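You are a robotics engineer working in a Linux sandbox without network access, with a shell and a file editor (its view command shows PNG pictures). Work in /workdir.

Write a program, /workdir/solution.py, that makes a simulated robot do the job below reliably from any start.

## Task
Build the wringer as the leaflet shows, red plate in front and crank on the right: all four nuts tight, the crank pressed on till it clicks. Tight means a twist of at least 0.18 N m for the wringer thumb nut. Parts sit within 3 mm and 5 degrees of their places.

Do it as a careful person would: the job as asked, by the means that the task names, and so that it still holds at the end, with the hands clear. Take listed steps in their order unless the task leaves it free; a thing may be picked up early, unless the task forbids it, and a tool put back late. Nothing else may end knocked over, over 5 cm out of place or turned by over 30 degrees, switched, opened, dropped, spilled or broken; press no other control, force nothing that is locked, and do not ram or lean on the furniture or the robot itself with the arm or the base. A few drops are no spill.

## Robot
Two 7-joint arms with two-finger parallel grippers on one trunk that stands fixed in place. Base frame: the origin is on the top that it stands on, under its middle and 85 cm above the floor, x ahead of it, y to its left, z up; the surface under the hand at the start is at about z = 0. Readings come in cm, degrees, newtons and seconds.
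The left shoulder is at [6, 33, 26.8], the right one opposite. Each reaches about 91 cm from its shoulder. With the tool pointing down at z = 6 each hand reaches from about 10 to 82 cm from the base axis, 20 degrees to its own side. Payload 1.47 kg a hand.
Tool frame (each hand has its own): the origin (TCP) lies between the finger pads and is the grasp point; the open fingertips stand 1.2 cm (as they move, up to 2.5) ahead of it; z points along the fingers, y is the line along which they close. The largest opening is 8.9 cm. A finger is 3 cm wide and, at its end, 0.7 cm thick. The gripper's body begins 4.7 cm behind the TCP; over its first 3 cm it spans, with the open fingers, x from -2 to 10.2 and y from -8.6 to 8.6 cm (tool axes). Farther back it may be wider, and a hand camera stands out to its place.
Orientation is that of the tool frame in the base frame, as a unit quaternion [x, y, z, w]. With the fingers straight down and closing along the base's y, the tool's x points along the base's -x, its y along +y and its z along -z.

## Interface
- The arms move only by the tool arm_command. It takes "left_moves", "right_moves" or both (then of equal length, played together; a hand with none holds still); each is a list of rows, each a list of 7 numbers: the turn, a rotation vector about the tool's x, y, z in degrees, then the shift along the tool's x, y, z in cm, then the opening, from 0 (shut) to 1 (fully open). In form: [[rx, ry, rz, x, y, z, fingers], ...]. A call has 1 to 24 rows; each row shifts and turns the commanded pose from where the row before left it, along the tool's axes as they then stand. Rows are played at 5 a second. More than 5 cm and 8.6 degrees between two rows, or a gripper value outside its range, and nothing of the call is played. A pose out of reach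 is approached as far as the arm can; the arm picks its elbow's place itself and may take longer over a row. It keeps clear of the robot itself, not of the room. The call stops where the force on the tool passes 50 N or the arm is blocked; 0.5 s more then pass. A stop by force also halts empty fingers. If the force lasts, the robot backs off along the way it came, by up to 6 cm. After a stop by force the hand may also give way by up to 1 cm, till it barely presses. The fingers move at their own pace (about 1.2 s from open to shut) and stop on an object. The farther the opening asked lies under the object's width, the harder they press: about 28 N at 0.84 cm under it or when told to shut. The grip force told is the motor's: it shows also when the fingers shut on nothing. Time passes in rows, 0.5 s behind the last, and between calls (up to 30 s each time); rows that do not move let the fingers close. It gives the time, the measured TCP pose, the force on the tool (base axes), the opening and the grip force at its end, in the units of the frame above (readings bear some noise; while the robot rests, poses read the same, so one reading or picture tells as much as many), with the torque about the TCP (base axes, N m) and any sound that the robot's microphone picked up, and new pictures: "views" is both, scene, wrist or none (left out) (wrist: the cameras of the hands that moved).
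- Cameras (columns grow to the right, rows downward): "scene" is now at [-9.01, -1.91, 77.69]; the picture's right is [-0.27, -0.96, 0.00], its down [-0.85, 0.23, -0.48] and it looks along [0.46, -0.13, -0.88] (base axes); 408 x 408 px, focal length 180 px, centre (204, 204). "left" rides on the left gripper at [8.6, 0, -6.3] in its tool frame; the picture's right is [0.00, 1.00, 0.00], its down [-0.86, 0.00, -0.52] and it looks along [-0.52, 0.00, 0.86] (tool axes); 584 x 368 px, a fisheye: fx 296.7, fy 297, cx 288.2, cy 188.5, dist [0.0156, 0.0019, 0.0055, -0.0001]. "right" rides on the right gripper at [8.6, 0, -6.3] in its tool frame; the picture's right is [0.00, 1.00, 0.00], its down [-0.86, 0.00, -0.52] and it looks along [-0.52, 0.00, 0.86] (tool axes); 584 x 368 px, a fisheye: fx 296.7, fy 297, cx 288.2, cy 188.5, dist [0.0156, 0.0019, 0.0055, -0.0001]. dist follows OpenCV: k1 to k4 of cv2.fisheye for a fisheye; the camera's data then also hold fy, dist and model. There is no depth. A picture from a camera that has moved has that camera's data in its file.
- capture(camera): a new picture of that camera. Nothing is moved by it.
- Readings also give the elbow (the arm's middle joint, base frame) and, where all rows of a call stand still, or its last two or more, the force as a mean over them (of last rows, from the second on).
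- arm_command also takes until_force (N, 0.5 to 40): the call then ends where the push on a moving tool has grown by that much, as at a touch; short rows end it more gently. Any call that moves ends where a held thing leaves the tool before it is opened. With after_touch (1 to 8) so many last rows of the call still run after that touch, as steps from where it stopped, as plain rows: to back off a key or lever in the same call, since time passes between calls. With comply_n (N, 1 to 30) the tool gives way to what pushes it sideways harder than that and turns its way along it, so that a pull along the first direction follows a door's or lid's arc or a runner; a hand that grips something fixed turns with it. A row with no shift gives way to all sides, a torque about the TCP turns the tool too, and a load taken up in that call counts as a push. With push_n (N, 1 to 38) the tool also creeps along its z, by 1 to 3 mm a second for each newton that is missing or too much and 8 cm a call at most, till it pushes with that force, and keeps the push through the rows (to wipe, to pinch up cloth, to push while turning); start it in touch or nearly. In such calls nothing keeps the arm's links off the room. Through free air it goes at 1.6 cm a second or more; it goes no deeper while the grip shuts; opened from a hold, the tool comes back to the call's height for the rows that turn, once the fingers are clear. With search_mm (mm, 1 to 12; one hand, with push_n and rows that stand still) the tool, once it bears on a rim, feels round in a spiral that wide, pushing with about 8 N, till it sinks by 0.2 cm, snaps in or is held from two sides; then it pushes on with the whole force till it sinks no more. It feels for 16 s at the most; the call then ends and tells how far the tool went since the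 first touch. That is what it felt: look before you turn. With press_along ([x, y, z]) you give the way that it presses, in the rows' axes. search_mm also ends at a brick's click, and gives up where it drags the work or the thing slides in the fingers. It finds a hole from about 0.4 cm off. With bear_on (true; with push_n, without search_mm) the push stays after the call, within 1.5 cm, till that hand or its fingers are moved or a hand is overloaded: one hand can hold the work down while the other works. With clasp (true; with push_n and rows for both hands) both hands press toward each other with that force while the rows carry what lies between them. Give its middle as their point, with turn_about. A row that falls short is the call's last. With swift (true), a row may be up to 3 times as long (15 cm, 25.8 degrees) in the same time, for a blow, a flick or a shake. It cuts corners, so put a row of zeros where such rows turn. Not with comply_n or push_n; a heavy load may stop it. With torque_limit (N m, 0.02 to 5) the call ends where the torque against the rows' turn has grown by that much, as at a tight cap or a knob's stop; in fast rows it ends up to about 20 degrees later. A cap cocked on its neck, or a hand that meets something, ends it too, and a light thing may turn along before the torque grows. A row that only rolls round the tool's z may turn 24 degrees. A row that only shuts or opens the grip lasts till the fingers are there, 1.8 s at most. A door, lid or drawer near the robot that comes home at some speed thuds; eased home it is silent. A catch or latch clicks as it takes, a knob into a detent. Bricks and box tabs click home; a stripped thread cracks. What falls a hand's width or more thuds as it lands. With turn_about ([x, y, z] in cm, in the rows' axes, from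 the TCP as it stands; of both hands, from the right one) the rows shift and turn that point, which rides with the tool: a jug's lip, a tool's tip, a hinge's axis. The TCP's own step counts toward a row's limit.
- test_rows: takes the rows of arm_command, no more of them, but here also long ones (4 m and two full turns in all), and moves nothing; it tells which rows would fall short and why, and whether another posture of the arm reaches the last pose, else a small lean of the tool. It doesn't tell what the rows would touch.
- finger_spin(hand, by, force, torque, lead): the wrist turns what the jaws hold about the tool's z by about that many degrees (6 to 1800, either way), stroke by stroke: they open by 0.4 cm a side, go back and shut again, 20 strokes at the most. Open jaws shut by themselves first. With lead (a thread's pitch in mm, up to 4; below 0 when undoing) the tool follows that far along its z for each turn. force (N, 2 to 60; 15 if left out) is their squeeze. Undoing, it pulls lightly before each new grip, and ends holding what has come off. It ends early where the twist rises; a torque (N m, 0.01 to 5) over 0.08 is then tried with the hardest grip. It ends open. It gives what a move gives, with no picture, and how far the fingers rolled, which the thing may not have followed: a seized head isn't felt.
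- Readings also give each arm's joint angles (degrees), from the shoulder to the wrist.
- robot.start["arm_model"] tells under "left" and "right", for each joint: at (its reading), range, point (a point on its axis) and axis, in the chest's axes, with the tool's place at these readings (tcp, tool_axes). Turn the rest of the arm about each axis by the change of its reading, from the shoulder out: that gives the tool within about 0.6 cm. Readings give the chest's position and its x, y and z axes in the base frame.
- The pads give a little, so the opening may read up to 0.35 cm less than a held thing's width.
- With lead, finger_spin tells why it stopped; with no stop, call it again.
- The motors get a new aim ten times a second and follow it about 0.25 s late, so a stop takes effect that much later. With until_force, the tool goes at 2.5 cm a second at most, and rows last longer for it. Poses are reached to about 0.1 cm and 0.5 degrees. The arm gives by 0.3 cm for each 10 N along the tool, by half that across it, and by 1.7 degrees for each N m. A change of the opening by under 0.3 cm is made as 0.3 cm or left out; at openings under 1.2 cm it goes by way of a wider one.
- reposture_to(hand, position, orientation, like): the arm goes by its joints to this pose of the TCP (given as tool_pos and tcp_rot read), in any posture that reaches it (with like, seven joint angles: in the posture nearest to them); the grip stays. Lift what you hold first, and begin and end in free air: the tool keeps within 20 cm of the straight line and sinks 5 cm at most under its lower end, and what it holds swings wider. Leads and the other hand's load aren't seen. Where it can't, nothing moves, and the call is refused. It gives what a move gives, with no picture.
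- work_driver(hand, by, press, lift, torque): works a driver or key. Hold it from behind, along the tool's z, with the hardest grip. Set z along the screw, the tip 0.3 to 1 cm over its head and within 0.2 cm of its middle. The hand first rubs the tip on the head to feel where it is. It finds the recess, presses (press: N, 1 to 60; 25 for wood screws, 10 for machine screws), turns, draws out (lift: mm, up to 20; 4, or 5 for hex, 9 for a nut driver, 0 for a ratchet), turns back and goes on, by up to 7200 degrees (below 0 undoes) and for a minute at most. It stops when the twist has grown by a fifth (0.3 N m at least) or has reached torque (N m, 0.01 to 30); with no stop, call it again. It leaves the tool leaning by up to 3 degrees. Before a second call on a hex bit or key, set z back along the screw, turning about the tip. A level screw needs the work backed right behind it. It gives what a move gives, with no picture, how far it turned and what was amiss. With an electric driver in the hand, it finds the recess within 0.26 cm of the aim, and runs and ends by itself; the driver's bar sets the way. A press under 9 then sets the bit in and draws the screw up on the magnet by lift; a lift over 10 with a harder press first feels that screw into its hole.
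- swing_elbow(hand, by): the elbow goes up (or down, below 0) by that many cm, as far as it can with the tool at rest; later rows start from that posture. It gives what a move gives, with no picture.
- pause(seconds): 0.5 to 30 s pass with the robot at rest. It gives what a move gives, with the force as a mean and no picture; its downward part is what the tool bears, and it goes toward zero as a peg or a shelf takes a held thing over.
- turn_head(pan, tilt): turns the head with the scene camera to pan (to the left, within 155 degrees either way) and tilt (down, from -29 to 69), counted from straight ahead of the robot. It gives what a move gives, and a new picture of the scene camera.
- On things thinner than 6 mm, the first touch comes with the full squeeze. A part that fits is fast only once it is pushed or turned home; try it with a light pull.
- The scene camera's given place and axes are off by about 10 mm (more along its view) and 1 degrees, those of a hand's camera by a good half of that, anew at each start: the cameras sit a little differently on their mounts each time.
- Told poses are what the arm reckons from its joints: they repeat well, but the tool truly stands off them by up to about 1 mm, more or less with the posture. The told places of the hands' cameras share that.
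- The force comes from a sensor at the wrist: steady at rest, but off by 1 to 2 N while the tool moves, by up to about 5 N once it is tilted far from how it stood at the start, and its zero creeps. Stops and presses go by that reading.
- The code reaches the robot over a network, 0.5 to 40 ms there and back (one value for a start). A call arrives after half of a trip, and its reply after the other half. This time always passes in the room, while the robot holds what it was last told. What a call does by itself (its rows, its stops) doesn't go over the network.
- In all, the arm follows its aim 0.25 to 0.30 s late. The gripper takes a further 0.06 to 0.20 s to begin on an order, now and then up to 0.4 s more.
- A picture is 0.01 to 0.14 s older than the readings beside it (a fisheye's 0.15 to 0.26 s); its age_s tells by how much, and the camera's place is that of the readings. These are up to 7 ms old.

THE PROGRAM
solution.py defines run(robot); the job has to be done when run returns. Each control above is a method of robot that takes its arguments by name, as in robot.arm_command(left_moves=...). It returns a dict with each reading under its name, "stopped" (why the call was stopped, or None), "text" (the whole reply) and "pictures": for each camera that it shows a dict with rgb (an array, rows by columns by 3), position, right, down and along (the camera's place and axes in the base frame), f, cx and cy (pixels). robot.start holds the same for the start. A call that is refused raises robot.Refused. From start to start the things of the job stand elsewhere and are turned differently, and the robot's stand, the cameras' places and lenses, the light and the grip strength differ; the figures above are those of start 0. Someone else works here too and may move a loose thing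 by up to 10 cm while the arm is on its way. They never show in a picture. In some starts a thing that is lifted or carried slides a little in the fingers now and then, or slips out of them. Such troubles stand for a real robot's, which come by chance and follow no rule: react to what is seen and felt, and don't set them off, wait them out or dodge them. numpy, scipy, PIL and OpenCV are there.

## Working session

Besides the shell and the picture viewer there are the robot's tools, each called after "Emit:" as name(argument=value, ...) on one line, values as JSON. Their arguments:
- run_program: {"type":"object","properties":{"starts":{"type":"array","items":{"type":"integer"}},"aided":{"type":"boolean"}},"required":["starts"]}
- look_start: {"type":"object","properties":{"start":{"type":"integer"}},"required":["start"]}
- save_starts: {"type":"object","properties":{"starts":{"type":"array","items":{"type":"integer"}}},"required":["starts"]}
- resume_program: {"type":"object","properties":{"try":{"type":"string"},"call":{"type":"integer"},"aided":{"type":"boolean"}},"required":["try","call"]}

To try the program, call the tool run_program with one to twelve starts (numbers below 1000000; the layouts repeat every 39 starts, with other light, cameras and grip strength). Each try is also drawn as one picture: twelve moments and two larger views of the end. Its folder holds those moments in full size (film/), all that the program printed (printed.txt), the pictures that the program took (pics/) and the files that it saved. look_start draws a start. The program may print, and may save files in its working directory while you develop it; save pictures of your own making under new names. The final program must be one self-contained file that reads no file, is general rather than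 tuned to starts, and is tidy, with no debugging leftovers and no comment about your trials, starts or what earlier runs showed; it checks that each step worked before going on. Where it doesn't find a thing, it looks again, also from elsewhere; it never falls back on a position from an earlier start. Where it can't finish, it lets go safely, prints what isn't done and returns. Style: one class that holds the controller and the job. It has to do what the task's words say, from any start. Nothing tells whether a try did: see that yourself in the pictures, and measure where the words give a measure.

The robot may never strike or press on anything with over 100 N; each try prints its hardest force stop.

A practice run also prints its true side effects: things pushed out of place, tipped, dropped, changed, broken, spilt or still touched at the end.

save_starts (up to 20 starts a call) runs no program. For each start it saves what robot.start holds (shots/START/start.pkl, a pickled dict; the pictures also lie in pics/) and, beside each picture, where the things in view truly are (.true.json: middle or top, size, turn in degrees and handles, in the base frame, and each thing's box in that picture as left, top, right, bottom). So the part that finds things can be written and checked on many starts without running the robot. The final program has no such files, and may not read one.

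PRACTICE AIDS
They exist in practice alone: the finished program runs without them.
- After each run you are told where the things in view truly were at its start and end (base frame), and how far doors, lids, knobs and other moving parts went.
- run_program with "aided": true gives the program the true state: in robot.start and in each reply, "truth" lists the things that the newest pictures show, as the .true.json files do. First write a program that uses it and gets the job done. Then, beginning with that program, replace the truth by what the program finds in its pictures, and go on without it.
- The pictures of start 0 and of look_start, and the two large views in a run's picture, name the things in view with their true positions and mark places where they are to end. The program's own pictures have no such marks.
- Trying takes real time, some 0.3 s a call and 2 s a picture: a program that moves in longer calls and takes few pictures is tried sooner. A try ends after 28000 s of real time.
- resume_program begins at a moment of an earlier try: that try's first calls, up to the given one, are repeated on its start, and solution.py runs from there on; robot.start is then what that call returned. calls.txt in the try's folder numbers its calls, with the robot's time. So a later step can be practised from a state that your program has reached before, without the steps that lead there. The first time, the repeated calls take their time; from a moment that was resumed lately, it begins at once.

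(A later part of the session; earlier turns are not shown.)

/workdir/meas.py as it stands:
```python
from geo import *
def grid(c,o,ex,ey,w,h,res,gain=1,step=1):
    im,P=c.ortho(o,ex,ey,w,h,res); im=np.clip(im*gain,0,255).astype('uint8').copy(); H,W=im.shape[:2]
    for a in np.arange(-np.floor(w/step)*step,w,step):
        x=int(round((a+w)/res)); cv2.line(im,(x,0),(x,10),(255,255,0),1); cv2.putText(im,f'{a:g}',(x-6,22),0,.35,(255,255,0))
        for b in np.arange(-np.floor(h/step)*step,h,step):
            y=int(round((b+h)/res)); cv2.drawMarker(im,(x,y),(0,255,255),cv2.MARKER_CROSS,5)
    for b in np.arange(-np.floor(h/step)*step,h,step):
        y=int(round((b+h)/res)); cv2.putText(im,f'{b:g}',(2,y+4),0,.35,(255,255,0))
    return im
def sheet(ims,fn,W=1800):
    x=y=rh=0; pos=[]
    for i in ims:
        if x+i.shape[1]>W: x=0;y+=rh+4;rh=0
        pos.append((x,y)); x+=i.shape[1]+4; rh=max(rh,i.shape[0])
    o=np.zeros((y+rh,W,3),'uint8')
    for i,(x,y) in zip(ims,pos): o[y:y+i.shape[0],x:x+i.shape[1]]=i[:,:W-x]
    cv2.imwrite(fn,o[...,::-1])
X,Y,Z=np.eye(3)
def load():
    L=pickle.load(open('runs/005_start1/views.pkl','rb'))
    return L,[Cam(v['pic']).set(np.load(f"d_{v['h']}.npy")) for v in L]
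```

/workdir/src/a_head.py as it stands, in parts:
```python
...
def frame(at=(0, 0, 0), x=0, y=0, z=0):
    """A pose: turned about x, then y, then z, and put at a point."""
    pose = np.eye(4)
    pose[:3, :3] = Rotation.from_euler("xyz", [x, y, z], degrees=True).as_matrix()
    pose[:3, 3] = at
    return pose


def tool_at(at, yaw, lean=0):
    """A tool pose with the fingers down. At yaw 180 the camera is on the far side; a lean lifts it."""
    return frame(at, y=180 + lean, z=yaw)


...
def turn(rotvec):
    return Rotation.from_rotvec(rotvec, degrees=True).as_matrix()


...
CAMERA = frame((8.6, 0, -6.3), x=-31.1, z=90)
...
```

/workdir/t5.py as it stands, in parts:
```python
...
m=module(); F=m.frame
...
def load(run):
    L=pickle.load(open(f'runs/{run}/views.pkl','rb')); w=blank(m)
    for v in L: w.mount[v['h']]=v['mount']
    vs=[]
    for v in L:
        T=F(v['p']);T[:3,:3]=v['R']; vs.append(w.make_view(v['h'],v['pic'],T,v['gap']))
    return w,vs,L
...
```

```bash
cd /workdir; cat src/e_job.py; cat dbg.py x2.py mk.py
```

```text
    def assembly(self):
        """The bed and what has been built on it."""
        return [self.bed] + [SimpleNamespace(name=name, pose=self.bed.pose @ seat) for name, seat in self.built]

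    def nearer_hand(self, pose):
        return "left" if pose[1, 3] > self.bed.pose[1, 3] + 2 else "right"

    def is_known(self, found):
        """Whether the place where something was seen is taken by a thing that is accounted for."""
        points = carried(found.pose, self.shape_points(found.name))
        return self.hidden(1e4 * Z, points * [1, 1, 0], self.solids_of([self.bed, *self.loose]), 0.1).mean() > 0.3

    def hunt(self, name):
        """Looks for a part near where it was last seen, then all over the table."""
        near = [] if self.last_seen is None else [(*self.last_seen[:2, 3], yaw) for yaw in (180, 100, 260)]
        for x, y, yaw in near + [(x, y, 180) for x in (30, 48) for y in (20, 48, -8, -36, -62)]:
            centre = np.array([np.clip(x, 26, 48), y, 1])
            view = self.look_at(self.nearer_hand(frame(centre)), centre, 28, yaw, 10)
            new = [found for found in self.search(view, name, centre, 20) if not self.is_known(found)]
            self.say("hunt", None, name, centre, len(new))
            if new:
                self.loose.append(new[0])
                return True
        return False

    # ---------------------------------------------------------------- picking up

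    def grip_pose(self, name, yaw):
        """The tool's pose in a part's own frame."""
        hold = GRIPS[name]
        return tool_at((0, 0, hold.tip), yaw, hold.lean) @ frame((hold.along, 0, -self.tip_reach(hold.width)))

    def hand_solids(self, tool, gap):
        body = [box((0, 0, -6.2), (5.8, 10.4, 3)), box((0, 0, -14), (8, 10.4, 12.6)), box((7, 0, -8), (8.2, 2.8, 4)),
                box((0, 0, -5.5), (2.4, 12 + 0.55 * gap, 5))]
        return self.finger_solids(tool, gap) + [(tool, solid) for solid in body]

    def clearance(self, tool, gap, things):
        """How much room the hand has on its way down to a pose, up to 1 cm."""
        points = np.concatenate([carried(thing.pose, self.shape_points(thing.name)) for thing in things])
        points = points[np.linalg.norm(points[:, :2] - tool[:2, 3], axis=1) < 16]
        solids = self.hand_solids(tool, gap)
        return next((room for room in (1.0, 0.6, 0.3, 0.1)
                     if not self.hidden(tool[:3, 3] - 1e4 * Z, points, solids, room).any()), 0.0)

    def choose_grip(self, thing, side):
        """The pose of the thing, among those that look alike, and the tool's pose on it that suit best."""
        name, hold = thing.name, GRIPS[thing.name]
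        alike = [frame(z=z) for z in (0, 180)[:1 + (name not in ("crank", "cream roller"))]]
        if name in ROUND_PARTS:
            alike = [frame(z=z - yaw_of(thing.pose)) for z in range(0, 360, 15)]
        if "roller" in name:
            alike = [frame(y=y) @ same for y in (0, -12, 12, -22, 22) for same in alike]
        others = self.assembly() + [other for other in self.loose if other is not thing]

        def cost(choice):
            pose, tool = choice
            off = abs(yaw_of(tool) - 180)
            room = self.clearance(tool, hold.width + hold.spare, others)
            return off / 90 + 100 * (off > 115) + 8 * (1 - pose[2, 2]) - 4 * room + 20 * (room == 0)

        yaw = NUT_YAW if name == "nut" else 180 + 90 * (side or SIDE[self.nearer_hand(thing.pose)])
        yaws = (yaw, 360 - yaw) if name == "cream roller" else (yaw,)
        return min(((thing.pose @ same, thing.pose @ same @ self.grip_pose(name, y)) for same in alike for y in yaws),
                   key=cost)

    def hover_over(self, thing, side):
        """Looks at a part from close above. Tells whether it is still there."""
        hand, hold = self.nearer_hand(thing.pose), GRIPS[thing.name]
        self.opening[hand] = min(1.0, (hold.width + hold.spare) / WIDEST)
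        for _ in range(3):
            self.travel(hand, shifted(self.choose_grip(thing, side)[1], (14 if thing.name in LONG_PARTS else 7) * Z))
            view = self.see(hand)
            found = self.fit_lying(view, thing.name, thing.pose, 0.3)
            self.say("found", found, found.pose[:3, 3] - thing.pose[:3, 3])
            if not self.convincing(found, 0.5, 0.72):
                near = [f for f in self.search(view, thing.name, thing.pose[:3, 3], 3) if f.edges > found.edges]
                found = near[0] if near else found
            if found.edges < 0.58 or found.tint < 0.25:
                break
            moved, thing.pose = apart(found.pose, thing.pose), found.pose
            if moved < 0.7:
                return True
        return False

    def find_part(self, name, side):
        """The loose part of a kind that is handiest for a side, with a hand over it."""
        for _ in range(8):
            if not any(thing.name == name for thing in self.loose) and not self.hunt(name):
                break
            thing = max((thing for thing in self.loose if thing.name == name),
                        key=lambda t: 100 * side * SIDE[self.nearer_hand(t.pose)] - t.pose[0, 3])
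            if self.hover_over(thing, side):
                return thing
            self.forget(thing)
            self.hunt(name)
        raise RuntimeError(f"no {name} was found")

    def forget(self, thing):
        self.loose = [other for other in self.loose if other is not thing]
        self.last_seen = thing.pose

    def pick_up(self, thing, side):
        hand, hold = self.nearer_hand(thing.pose), GRIPS[thing.name]
        pose, goal = self.choose_grip(thing, side)
        self.approach(hand, shifted(goal, (self.tool(hand)[2, 3] - goal[2, 3]) * Z), 0.1)
        self.approach(hand, shifted(goal, 2.2 * Z))
        self.glide(hand, goal, stride=0.2, until_force=4)
        if self.tool(hand)[2, 3] > goal[2, 3] + 0.35:
            raise RuntimeError(f"the fingers did not get down to the {thing.name}")
        self.set_fingers(hand, 0)
        self.say("gripped", None, hand, self.gap(hand), self.tool(hand)[:3, 3] - goal[:3, 3])
        if abs(self.gap(hand) - hold.width) > 0.3:
            self.set_fingers(hand, hold.width + hold.spare)
            raise RuntimeError(f"the fingers missed the {thing.name}")
        self.forget(thing)
        self.held = SimpleNamespace(name=thing.name, hand=hand, width=self.gap(hand), origin=pose,
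                                    pose=inverse(self.tool(hand)) @ pose)
        self.held.pose[1, 3] = 0
        self.shift(hand, 3 * Z, 1.0)
        self.fit_held(self.see(hand))

    def fit_held(self, view):
        """Finds how the part sits in the fingers, where it may have slid."""
        def fit(start, spread):
            return self.fit(view, self.held.name, start, spread, (), view.tool[:3, :3], view.tool[:3, 3])

        start, fine = view.tool @ self.held.pose, [0.12, 0.05, 0.08, 0.3, 0.7, 0.3]
        found = fit(start, fine)
        slid = fit(fit(start, [0.5, 0.05, 0.5, 0.5, 6, 0.5]).pose, fine)
        self.say("in hand", found, slid.edges, (inverse(view.tool) @ slid.pose)[:3, 3] - self.held.pose[:3, 3], rotvec_of(inverse(start) @ slid.pose))
        if self.held.name in ROUND_PARTS:
            found.pose = start
        elif slid.edges > found.edges + 0.08:
            found = slid
            self.held.pose = inverse(view.tool) @ slid.pose
        self.held.seen = inverse(view.tool) @ found.pose
        return found

    def let_go(self):
        held, self.held = self.held, None
        self.last_seen = self.tool(held.hand) @ held.pose
        self.set_fingers(held.hand, held.width + GRIPS[held.name].spare)

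    def put_back(self):
        """Sets the held part down where it was taken from."""
        held = self.held
        goal = held.origin @ inverse(held.pose)
        self.travel(held.hand, shifted(goal, 6 * Z))
        self.sink(held.hand, goal[2, 3] - 1.5, 0.25, 4)
        self.let_go()
        self.rise(held.hand)

    # ---------------------------------------------------------------- putting in place

    def fit_bed(self, view, around=()):
        """Corrects the bed's pose by a picture. Tells whether the bed was there."""
        found = self.fit(view, "bed", self.bed.pose, [0.2, 0.2, 0.03, 0.05, 0.05, 0.6], [*self.assembly()[1:], *around])
        self.say("bed", found)
        if found.edges > 0.6 and found.seen > 0.15:
            self.bed.pose = found.pose
        return found.edges > 0.6 and found.seen > 0.15

    def holding_at(self, pose):
        """The tool's pose that puts the held part at a pose."""
        return pose @ inverse(self.held.seen)

    def aim(self, seat):
        """Holds the part over the posts and looks at both. Gives the tool's pose for the seated part."""
        hand = self.held.hand
        end = np.sign(yaw_of(self.holding_at(seat)) - 180)
        beside = [(8, 5 * end, 1), (-8, 5 * end, 1)] if self.held.name in LONG_PARTS else [(0, 0, 0), (3, 0, 3)]
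        for offset in beside * 2:
            above = frame(offset) @ shifted(seat, (POST_TOP + 3 - seat[2, 3]) * Z)
            self.travel(hand, self.holding_at(self.bed.pose @ above))
            view = self.see(hand)
            if self.fit_bed(view, [self.fit_held(view)]):
                return self.holding_at(self.bed.pose @ seat)
            if offset == beside[1]:
                self.find_bed(hand)
        raise RuntimeError("the bed was lost from sight")

    def lay_in(self, seat):
        """Lays the pan on the bed or a roller in its notches."""
        hand = self.held.hand
        for along in (0, 0.12, -0.12, 0.24, -0.24):
            goal = shifted(self.aim(seat), along * self.bed.pose[:3, 1])
            self.glide(hand, shifted(goal, (self.tool(hand)[2, 3] - goal[2, 3]) * Z))
            self.approach(hand, shifted(goal, 1.9 * Z))
            self.glide(hand, shifted(goal, -0.5 * Z), stride=0.11, until_force=3.5)
            self.say("laid", None, self.tool(hand)[:3, 3] - goal[:3, 3], self.force(hand))
            if abs(self.tool(hand)[2, 3] - goal[2, 3]) < 0.3:
                return
        raise RuntimeError(f"the {self.held.name} did not go down into its place")

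    def enter_posts(self, seat):
        """Gets the held part's holes over the tips of the posts. Gives the tool's height for the seated
        part and the force that the hand felt in free air."""
        hand = self.held.hand
        for attempt in range(4):
            goal = self.aim(seat)
            tips = goal[2, 3] + POST_TOP - seat[2, 3]
            self.glide(hand, shifted(goal, (self.tool(hand)[2, 3] - goal[2, 3]) * Z))
            self.approach(hand, shifted(goal, (tips + 0.4 - goal[2, 3]) * Z))
            free = self.force(hand)
            self.sink(hand, tips - 0.65, 0.1, 5)
            self.say("enter", None, self.tool(hand)[2, 3] - tips, self.force(hand) - free)
            if self.tool(hand)[2, 3] > tips - 0.4:
                self.play(hand, np.zeros((3, 6)), push_n=6, search_mm=3)
                self.say("searched", None, self.tool(hand)[:3, 3] - goal[:3, 3], self.tool(hand)[2, 3] - tips)
            if self.tool(hand)[2, 3] < tips - 0.4:
                return goal[2, 3], free
        raise RuntimeError(f"the {self.held.name} did not go on the posts")

    def slide_down(self, height, free):
        """Lowers the held part along the posts. It gives way where it rubs and feels round where it catches."""
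        hand, last = self.held.hand, np.zeros(3)
        for attempt, nudge in enumerate(NUDGES * 2):
            if self.tool(hand)[2, 3] < height + 0.1:
                return
            if attempt in (1, 8):
                before = self.tool(hand)[:3, 3]
                self.play(hand, np.zeros((3, 6)), push_n=5, search_mm=2)
                self.say("felt", None, self.tool(hand)[:3, 3] - before, self.force(hand) - free)
                continue
            rub = (self.force(hand) - free) * [1, 1, 0]
            if np.linalg.norm(rub) > 1.3:
                aside, last = rub * (0.015 + 0.06 / np.linalg.norm(rub)), np.zeros(3)
            else:
                aside, last = 0.09 * (nudge - last), nudge
            if aside.any():
                self.shift(hand, aside + 0.1 * Z * (attempt > 0))
            arrived = self.sink(hand, height, 0.15 if self.tool(hand)[2, 3] < height + 3 else 0.4, 5 + attempt / 2)
            self.say("slide", None, arrived, rub, aside, self.tool(hand)[2, 3] - height, self.force(hand) - free)
            if arrived:
                return
        raise RuntimeError(f"the {self.held.name} stuck on the posts")

    def stack(self, seat):
        """Puts a part with holes down on the posts. A block slides the last of the way by itself, as the
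        hand is too wide to follow it between the posts."""
        hand = self.held.hand
        seated, free = self.enter_posts(seat)
        self.slide_down(seated + max(SHOULDER - 0.4 - seat[2, 3], 0.3), free)
        if self.held.name == "block":
            return self.slide_down(seated + LOWEST_HELD_BLOCK - seat[2, 3], free)
        self.slide_down(seated + 0.35, free)
        self.sink(hand, seated - 0.4, 0.08, 4)
        self.say("seat", None, self.tool(hand)[2, 3] - seated, self.force(hand) - free)

    def spin_tight(self, hand, rounds):
        """Spins a nut on till the twist is reached."""
        for _ in range(rounds):
            reply = self.note(self.robot.finger_spin(hand=hand, by=1800, force=15, torque=TWIST, lead=PITCH_MM))
            self.opening[hand] = self.gap(hand) / WIDEST
            self.say("spun", None, reply["fingers rolled"], reply["strokes"], self.tool(hand)[:3, 3], yaw_of(self.tool(hand)), str(reply["stopped"]))
            if "twist" in (reply["stopped"] or ""):
                return
        raise RuntimeError("a nut did not get tight")

    def screw_on(self, seat):
        hand = self.held.hand
        seated, free = self.enter_posts(seat)
        thread = seated + THREAD_START - seat[2, 3]
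        self.slide_down(thread + 0.2, free)
        self.sink(hand, thread - 0.4, 0.08, 4)
        self.say("thread", None, self.tool(hand)[2, 3] - thread, self.force(hand) - free)
        self.last_seen, self.held = self.bed.pose @ seat, None
        self.spin_tight(hand, 5)

    def retighten(self, seat):
        """Tries the twist on a nut that is on."""
        pose = self.bed.pose @ seat
        hand, hold = self.nearer_hand(pose), GRIPS["nut"]
        self.opening[hand] = (hold.width + hold.spare) / WIDEST
        self.travel(hand, shifted(pose @ self.grip_pose("nut", NUT_YAW), 5 * Z))
        self.fit_bed(self.see(hand))
        self.approach(hand, self.bed.pose @ seat @ self.grip_pose("nut", NUT_YAW))
        self.spin_tight(hand, 3)
        self.rise(hand)

    def press_crank(self, seat):
        """Slides the crank on the roller's stub and presses till it clicks."""
        hand, stub = self.held.hand, self.bed.pose @ seat

        def out(by, up=0.0):
            return self.holding_at(stub @ frame((0, -by, up)))

        for attempt in range(4):
            self.travel(hand, out(2.5, 8))
            view = self.see(hand)
            found = self.fit(view, "stub", stub, [0.2, 0.2, 0.02, 0.1, 0.01, 0.1], [self.fit_held(view)], stub[:3, :3])
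            self.say("stub", found)
            stub = found.pose if found.edges > 0.5 else stub
            self.approach(hand, out(STUB_LENGTH + 0.8), 0.1)
            self.fit_held(self.see(hand))
            self.settle(hand, out(STUB_LENGTH + 0.5))
            free, inward = self.force(hand), stub[:3, 1]
            entered = self.glide(hand, out(0.5), stride=0.1, until_force=6)
            self.say("crank entry", None, entered, self.tool(hand)[:3, 3] - out(0)[:3, 3], self.force(hand) - free)
            if not entered and attempt:
                self.play(hand, np.zeros((3, 6)), push_n=8, search_mm=3, press_along=list(inward @ self.tool(hand)[:3, :3]))
            if (out(0)[:3, 3] - self.tool(hand)[:3, 3]) @ inward < STUB_LENGTH - 0.6:
                for _ in range(30):
                    if self.readings["heard"] or (free - self.force(hand)) @ inward > 42:
                        break
                    self.shift(hand, 0.13 * inward)
                clicked, push = self.readings["heard"], (free - self.force(hand)) @ inward
                self.say("pressed", None, str(clicked), self.tool(hand)[:3, 3] - out(0)[:3, 3], self.force(hand) - free)
                self.shift(hand, -0.03 * push * inward)
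                if clicked:
                    return
            self.glide(hand, out(STUB_LENGTH + 0.9), stride=0.3, until_force=15)
        raise RuntimeError("the crank did not click")

    def sits(self, name, seat):
        """Looks whether a part is in its place, from a second side if need be."""
        hand = self.nearer_hand(self.bed.pose @ seat)
        if name in LONG_PARTS:
            hand = min(HANDS, key=lambda h: apart(self.tool(h), self.bed.pose))
        end = np.sign(seat[1, 3]) or -1
        spread = [0.08, 0.08, 0.25, 1.5, 1.5, 1]
        if name == "crank":
            seat, spread = seat @ frame(y=-90), [0.2, 0.2, 0.1, 1, 10, 1]
        for aside, height in ((0, 21), (-35, 23), (35, 23)):
            above = (seat[0, 3], end * max(abs(seat[1, 3]) + 3 * (name == "crank"), 7), height)
            self.travel(hand, self.bed.pose @ tool_at(above, 180 + end * 90 + aside))
            view = self.see(hand)
            self.fit_bed(view, [SimpleNamespace(name=name, pose=self.bed.pose @ seat)])
            found = self.fit(view, name, self.bed.pose @ seat, spread, self.assembly())
            self.say("placed", found)
            if found.edges > 0.55 and found.tint > 0.25 and np.abs(found.change[:3]).max() < 0.45:
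                return True
        return False

    # ---------------------------------------------------------------- the job

    def install(self, name, seat):
        side = np.sign(seat[1, 3])
        put = {"pan": self.lay_in, "black roller": self.lay_in, "cream roller": self.lay_in,
               "nut": self.screw_on, "crank": self.press_crank}.get(name, self.stack)
        for _ in range(4):
            try:
                if self.held:
                    self.put_back()
                self.pick_up(self.find_part(name, side), side)
                put(seat)
                if self.held:
                    self.let_go()
                if self.sits(name, seat):
                    self.built.append((name, seat))
                    return
                self.say("does not sit")
            except (RuntimeError, self.robot.Refused) as trouble:
                print(f"Trying again: {trouble}.")
                self.trouble()
        raise RuntimeError(f"the {name} could not be put in place")


import pickle, time, base64
np.set_printoptions(precision=2, suppress=True, linewidth=200)
class Dev(WringerBuilder):
    def __init__(self, robot):
        super().__init__(robot); self.log = []; self.calls = 0; self.tag = ''
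    def note(self, reply):
        self.calls += 1
        if reply.get('stopped') and 'as much as was asked' not in reply['stopped']: print('   [stop]', self.calls, reply['stopped'][:150].replace('; the commanded pose is now the measured one',''))
        for line in reply['text'].split('\n'):
            if any(k in line.lower() for k in ('sound', 'heard', 'short', 'thud', 'click')): print('   [text]', self.calls, line)
        return super().note(reply)
    def make_view(self, hand, picture, tool, gap):
        v = super().make_view(hand, picture, tool, gap); v.number = len(self.log)
        self.log.append(dict(h=hand, pic=picture, p=tool[:3, 3], R=tool[:3, :3], gap=gap, j=self.readings[hand + '_joint angles'], mount=self.mount[hand].copy(), tag=self.tag, call=self.calls, bed=None if self.bed is None else self.bed.pose.copy()))
        return v
    def trouble(self):
        for h in HANDS: print('   ', h, self.tool(h)[:3, 3], self.gap(h))
        r = self.robot.capture(camera='scene'); self.calls += 1
        h = min(HANDS, key=lambda h: self.tool(h)[2, 3]); self.see(h)
    def dump(self):
        pickle.dump(self.log, open('views.pkl', 'wb'))
    def say(self, what, found=None, *more):
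        text = '' if found is None else f'{found.change} e{found.edges:.2f} h{found.holes:.2f} t{found.tint:.2f} s{found.seen:.2f}'
        print(f' [{self.calls}|v{len(self.log) - 1}] {what}', text, *[np.round(x, 2) if not isinstance(x, (str, bool)) else x for x in more])
        if found is not None and hasattr(found, 'debug'): self.log[-1].setdefault('fits', []).append((what, found.name, found.pose, found.debug))
    KEEP = ('opening', 'mount', 'balance', 'bed', 'loose', 'built', 'calls')
    def save(self, tag):
        slim = lambda t: SimpleNamespace(name=t.name, pose=t.pose)
        d = {k: getattr(self, k) for k in self.KEEP}; d['bed'] = slim(self.bed); d['loose'] = [slim(t) for t in self.loose]
        pickle.dump(d, open(f'state_{tag}.pkl', 'wb'))
    def restore(self):
        if 'STATE' in globals(): self.__dict__.update(pickle.loads(base64.b64decode(STATE))); return True
import sys, traceback
def run(robot):
    out = sys.stdout; sys.stdout = open('log.txt', 'w', buffering=1)
    w = Dev(robot); t0 = time.time()
    try:
        if not w.restore():
            w.survey(); print(len(w.loose), 'parts', w.bed.pose[:3, 3], time.time() - t0)
        for k, (name, place) in enumerate(STEPS):
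            if k < len(w.built): continue
            w.save(k); print(f'== {k} {name} {place} call {w.calls} t {w.readings["time"]} real {time.time() - t0:.0f}')
            w.install(name, frame(place))
            if k == 17:
                for n, p in STEPS[14:18]: w.retighten(frame(p))
        for h in HANDS: w.go_home(h)
    except RuntimeError as e:
        print('unfinished', e)
    except Exception:
        print(traceback.format_exc())
    finally:
        w.dump(); sys.stdout.close(); sys.stdout = out
        print('built', len(w.built), 'real', round(time.time() - t0), [l.strip()[:60] for l in open('log.txt') if l.startswith(('Trying', 'unfinished', 'Trace'))][:6])
# mk.py runfile [state.pkl]
import sys,dev,base64,pickle
s=dev.build()+open('dbg.py').read()+open(sys.argv[1]).read()
if len(sys.argv)>2:
    b=open(sys.argv[2],'rb').read(); s+='\nSTATE=%r\n'%base64.b64encode(b); print('call',pickle.loads(b)['calls'])
open('solution.py','w').write(s)
```

```bash
cd /workdir; ls; ls shots | head -50 | tr '\n' ' '; ls shots/0 shots/0/pics; python -c "
import json
d=json.load(open('shots/0/pics/000_scene.true.json'))
print(type(d))
for t in (d if isinstance(d,list) else d['things']): print(json.dumps(t)[:260])
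" | head -30; cat dev.py ed.py t5.py sv.py
```

```text
ba1.py
base.py
col.py
d_left.npy
d_right.npy
dbg.py
dev.py
e1.py
e2.py
e3.py
e4.py
ed.py
geo.py
m1.py
m2.py
meas.py
mk.py
pics
runs
shots
show.py
solution.py
src
src_old1
src_old2
st.py
start0
sv.py
t1.py
t10.py
t2.py
t3.py
t4.py
t5.py
t6.py
t7.py
t8.py
t9.py
tab.py
v
x1.py
x2.py
x3.py
0 1 10 11 12 13 14 15 16 17 18 19 2 20 21 22 23 24 25 26 27 28 29 3 30 31 32 33 34 35 36 37 38 39 4 5 6 7 8 9 shots/0:
pics
start.pkl

shots/0/pics:
000_left.json
000_left.png
000_left.true.json
000_right.json
000_right.png
000_right.true.json
000_scene.json
000_scene.png
000_scene.true.json
<class 'dict'>
{"name": "wringer bed", "centre": [31.3, -13.0, 7.8], "size": [27.0, 11.0, 15.6], "yaw": -95.0, "tilt": 0, "foot_top_z": [0.0, 15.6], "box": [171, 177, 233, 221]}
{"name": "bearing block", "centre": [49.0, 25.7, 2.4], "size": [2.0, 7.6, 3.9], "yaw": 0.0, "tilt": 0, "foot_top_z": [0.4, 4.3], "box": [105, 187, 125, 198]}
{"name": "blue spring", "centre": [31.5, 23.0, 1.5], "size": [1.7, 1.7, 2.2], "yaw": -90.0, "tilt": 0, "foot_top_z": [0.4, 2.6]}
{"name": "bearing block", "centre": [43.5, 25.7, 2.4], "size": [2.0, 7.6, 3.9], "yaw": 0.0, "tilt": 0, "foot_top_z": [0.4, 4.3], "box": [105, 197, 126, 208]}
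{"name": "blue spring", "centre": [31.5, 28.2, 1.5], "size": [1.7, 1.7, 2.2], "yaw": -90.0, "tilt": 0, "foot_top_z": [0.4, 2.6]}
{"name": "pressure plate", "centre": [37.7, 25.7, 0.9], "size": [2.0, 7.6, 1.0], "yaw": 0.0, "tilt": 0, "foot_top_z": [0.4, 1.4], "box": [109, 210, 127, 219]}
{"name": "black roller", "centre": [36.5, 7.5, 2.5], "size": [3.8, 3.8, 25.6], "yaw": -90.0, "tilt": 90, "foot_top_z": [0.6, 4.4], "box": [149, 183, 164, 230]}
{"name": "bearing block", "centre": [47.1, -57.5, 2.4], "size": [2.0, 7.6, 3.9], "yaw": -1.0, "tilt": 0, "foot_top_z": [0.4, 4.3], "box": [265, 153, 282, 164]}
{"name": "blue spring", "centre": [29.7, -54.4, 1.5], "size": [1.7, 1.7, 2.2], "yaw": -91.0, "tilt": 0, "foot_top_z": [0.4, 2.6]}
{"name": "bearing block", "centre": [41.6, -57.4, 2.4], "size": [2.0, 7.6, 3.9], "yaw": -1.0, "tilt": 0, "foot_top_z": [0.4, 4.3], "box": [271, 161, 287, 166]}
{"name": "blue spring", "centre": [29.5, -59.6, 1.5], "size": [1.7, 1.7, 2.2], "yaw": -91.0, "tilt": 0, "foot_top_z": [0.4, 2.6]}
{"name": "pressure plate", "centre": [35.8, -57.3, 0.9], "size": [2.0, 7.6, 1.0], "yaw": -1.0, "tilt": 0, "foot_top_z": [0.4, 1.4]}
{"name": "cream roller", "centre": [35.8, -39.1, 2.5], "size": [3.8, 3.8, 28.3], "yaw": -91.0, "tilt": 90, "foot_top_z": [0.6, 4.4], "box": [239, 161, 255, 202]}
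{"name": "white drip pan", "centre": [41.3, -47.4, 1.0], "size": [18.0, 5.6, 1.1], "yaw": -1.0, "tilt": 0, "foot_top_z": [0.4, 1.5], "box": [249, 158, 264, 179]}
{"name": "wringer bridge", "centre": [36.5, 15.7, 1.6], "size": [25.2, 7.6, 2.4], "yaw": 0.0, "tilt": 0, "foot_top_z": [0.4, 2.8], "box": [129, 188, 152, 239]}
{"name": "wringer thumb nut", "centre": [25.0, 22.7, 1.1], "size": [2.7, 2.7, 1.4], "yaw": -90.0, "tilt": 0, "foot_top_z": [0.4, 1.8], "box": [123, 234, 130, 241]}
# offline helpers
import numpy as np, cv2, pickle, glob, importlib, types, sys
np.set_printoptions(precision=3,suppress=True,linewidth=200)
def build(files=None):
    import os
    fs=sorted(glob.glob('/workdir/src/*.py'))
    src=''
    for f in fs:
        if f.endswith('b_vision.py') and not any(x.endswith('a_init.py') for x in fs): src+='\n\nclass WringerBuilder:\n'
        src+=open(f).read()
    return src
def module():
    m=types.ModuleType('sol'); exec(compile(build(),'sol','exec'),m.__dict__); return m
def blank(m):
    w=m.WringerBuilder.__new__(m.WringerBuilder); w.balance={}; w.mount={h:np.zeros(7) for h in m.HANDS}; w.things=[]; w.built=[]; return w
def draw(view,fits,sc=3,crop=None,gain=1.0):
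    im=cv2.resize(np.clip(view.image*gain,0,255).astype('uint8'),None,fx=sc,fy=sc,interpolation=cv2.INTER_CUBIC)
    allp=[]
    for f in fits:
        if not hasattr(f,'debug'): continue
        px,ac,miss,sharp,lab,_=f.debug; allp.append(px)
        for p,m,s in zip(px,miss,sharp):
            c=(0,255,0) if abs(m)<.5 and s>.02 else (255,255,0) if abs(m)<1.2 and s>.02 else (255,0,255)
            cv2.circle(im,tuple(int(v*8) for v in (p+.5)*sc-.5),8,c,-1,cv2.LINE_AA,3)
    if crop and allp:
        p=np.concatenate(allp); a=np.maximum(p.min(0)-crop,0).astype(int)*sc; b=(p.max(0)+crop).astype(int)*sc; im=im[a[1]:b[1],a[0]:b[0]]
    return np.ascontiguousarray(im[::-1,::-1])
from meas import sheet
def sub(f,a,b):
    f='src/'+f; s=open(f).read(); assert s.count(a)==1,(f,a,s.count(a)); open(f,'w').write(s.replace(a,b))
def cut(f,a,b,new):
    f='src/'+f; s=open(f).read(); i=s.index(a); j=s.index(b,i) if b else len(s); open(f,'w').write(s[:i]+new+s[j:])
# offline search check over the survey pictures of several starts
from dev import *
import json,time
m=module(); F=m.frame
NAMES={'wringer bed':'bed','bearing block':'block','blue spring':'spring','pressure plate':'plate','black roller':'black roller','cream roller':'cream roller','white drip pan':'pan','wringer bridge':'bridge','wringer thumb nut':'nut'}
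def load(run):
    L=pickle.load(open(f'runs/{run}/views.pkl','rb')); w=blank(m)
    for v in L: w.mount[v['h']]=v['mount']
    vs=[]
    for v in L:
        T=F(v['p']);T[:3,:3]=v['R']; vs.append(w.make_view(v['h'],v['pic'],T,v['gap']))
    return w,vs,L
if __name__=='__main__':
  for s in sys.argv[1:]:
    w,vs,L=load(s); print('=====',s,w.balance)
    for n in m.SHAPES:
        if 'hole' in n: continue
        cl=[]
        for i,v in enumerate(vs):
            c=v.eye+v.axes[:,2]*(-v.eye[2]/v.axes[2,2])
            for f in w.search(v,n,c,25):
                for k in cl:
                    if m.apart(k[0][1].pose,f.pose)<1.5: k.append((i,f));break
                else: cl.append([(i,f)])
        cl.sort(key=lambda k:-len(k))
        out=[]
        for k in cl:
            P=np.array([f.pose[:3,3] for i,f in k]); 
            out.append(f"{np.median(P,0).round(2)} n{len(k)} sd{np.abs(P-np.median(P,0)).max(0).round(2)} e{np.min([f.edges for i,f in k]):.2f}/{np.max([f.edges for i,f in k]):.2f} t{np.min([f.tint for i,f in k]):.2f}" if len(k)>2 else f"({P[0][0]:.0f},{P[0][1]:.0f} n{len(k)} e{k[0][1].edges:.2f})")
        print(n,' '.join(out))
import sys,pickle,numpy as np
from PIL import Image,ImageDraw
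# sv.py pkl out scale cols idx[:x0,y0,x1,y1]...   (crop in rotated picture)
L=pickle.load(open(sys.argv[1],'rb')); out,sc,cols=sys.argv[2],float(sys.argv[3]),int(sys.argv[4])
ims=[]
for a in sys.argv[5:]:
    i,*c=a.split(':'); im=Image.fromarray(L[int(i)]['pic']['rgb']).rotate(180)
    if c: im=im.crop(tuple(map(int,c[0].split(','))))
    im=im.resize((int(im.width*sc),int(im.height*sc)),Image.BICUBIC); ImageDraw.Draw(im).text((3,3),i,fill=(255,255,0)); ims.append(im)
w=max(i.width for i in ims);h=max(i.height for i in ims)
o=Image.new('RGB',(w*cols,h*((len(ims)+cols-1)//cols)))
for k,i in enumerate(ims): o.paste(i,(w*(k%cols),h*(k//cols)))
o.save(out)
```

View /workdir/start0/pics/000_scene.png

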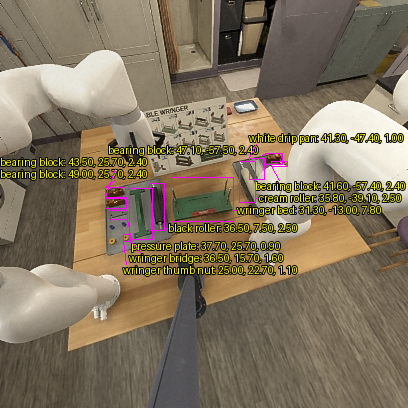

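```bash
cd /workdir; python -c "
import json,glob,numpy as np
names=set()
for s in range(39):
    T={}
    for f in glob.glob(f'shots/{s}/pics/*.true.json'):
        for t in json.load(open(f))['things']: T[(t['name'],tuple(t['centre']))]=t; names.add(t['name'])
    g=lambda n:[t for t in T.values() if t['name']==n]
    bed=g('wringer bed')
    f=lambda n:' '.join('(%.0f,%.0f)'%tuple(t['centre'][:2]) for t in g(n))
    if s%3==0 or s==7: print(s,f('wringer bed'),bed[0]['yaw'] if bed else None,'| pl',f('pressure plate'),'| rol',f('black roller'),f('cream roller'))
print(names)
"; python -c "
import json,glob
for f in glob.glob('/workdir/shots/0/pics/*.true.json'):
    d=json.load(open(f)); print(d.keys())
    for t in d['things']:
        if not any(k in t['name'] for k in ('block','spring','nut','plate','roller','bridge','pan','bed')): print(json.dumps(t)[:300])
"; ls runs | tail -12; ls runs/018_start45; tail -5 runs/018_start45/printed.txt
```

```text
0 (31,-13) -95.0 | pl (38,26) (36,-57) | rol (36,8) (36,-39)
3 (33,-14) -92.0 | pl (38,26) (38,-58) | rol (36,8) (37,-40)
6 (30,-13) -88.0 | pl (38,26) (38,-58) | rol (36,8) (37,-40)
7 (32,-19) -96.0 | pl (38,21) (38,-63) | rol (36,2) (37,-44)
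9 (32,-14) -90.0 | pl (38,26) (38,-58) | rol (36,8) (37,-40)
12 (32,-13) -88.0 | pl (38,26) (37,-58) | rol (36,8) (37,-39)
15 (31,-13) -92.0 | pl (38,26) (38,-58) | rol (36,8) (37,-40)
18 (31,-14) -100.0 | pl (38,26) (38,-58) | rol (36,8) (37,-40)
21 (32,-13) -90.0 | pl (38,26) (38,-58) | rol (36,8) (37,-40)
24 (30,-14) -96.0 | pl (38,26) (38,-57) | rol (36,8) (37,-39)
27 (31,-14) -90.0 | pl (38,26) (38,-58) | rol (36,8) (37,-40)
30 (31,-8) -85.0 | pl (38,31) (36,-52) | rol (36,12) (36,-34)
33 (32,-13) -84.0 | pl (38,26) (38,-58) | rol (36,8) (37,-40)
36 (29,-14) -94.0 | pl (38,26) (38,-58) | rol (36,8) (37,-40)
{'white drip pan', 'blue spring', 'wringer bridge', 'wringer thumb nut', 'bearing block', 'black roller', 'wringer bed', 'cream roller', 'pressure plate'}
dict_keys(['time_s', 'things'])
dict_keys(['time_s', 'things'])
dict_keys(['time_s', 'things'])
017_start21
017_start30
018_start40
018_start42
018_start43
018_start44
018_start45
018_start46
018_start47
018_start48
018_start49
018_start50
calls.txt
film
film.png
log.txt
pics
printed.txt
solution.py
state_0.pkl
state_1.pkl
state_10.pkl
state_11.pkl
state_12.pkl
state_13.pkl
state_14.pkl
state_15.pkl
state_16.pkl
state_17.pkl
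state_2.pkl
state_3.pkl
state_4.pkl
state_5.pkl
state_6.pkl
state_7.pkl
state_8.pkl
state_9.pkl
views.pkl
built 17 real 3280 ['Trying again: the fingers missed the block.', 'Trying again: the nut slipped out of the fingers.', 'Trying again: a nut did not get tight.', 'Trying again: the right hand met something on its way.', 'Trying again: the right hand met something on its way.', 'unfinished the nut could not be put in place']
```

```bash
cd /workdir; python - <<'E'
from t5 import *
for yaw,lean,d in m.SURVEY+[(180,10,28),(180,15,33)]:
    p=m.tool_at((0,0,1),yaw,lean)@m.frame(-m.CAMERA[:3,3]-d*m.turn(-26*m.Y)@m.Z); print(yaw,lean,d,p[:3,3],(p@m.CAMERA)[:3,3])
E
python sv.py runs/018_start45/views.pkl v/a.png 0.8 2 0 9 18 19
```

```text
180 15 36 [ 0.193 -0.    28.027] [ 6.869 -0.    36.339]
135 0 28 [ 2.598 -2.598 19.866] [ 8.679 -8.679 26.166]
90 0 28 [-0.    -3.674 19.866] [ -0.    -12.274  26.166]
90 22 23 [ 0.     4.009 14.881] [ 0.    -1.604 23.944]
180 -15 28 [ 8.432 -0.    18.272] [18.37  -0.    22.132]
180 15 23 [-2.288  0.    15.266] [ 4.389 -0.    23.577]
225 0 26 [ 1.978  1.978 18.069] [ 8.059  8.059 24.369]
270 15 24 [-0.    -2.097 16.248] [ 0.     4.579 24.559]
270 0 29 [ 0.     4.113 20.765] [ 0.    12.713 27.065]
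180 10 28 [ 0.342 -0.    20.218] [ 7.718 -0.    27.915]
180 15 33 [-0.38   0.    25.083] [ 6.297 -0.    33.394]
```

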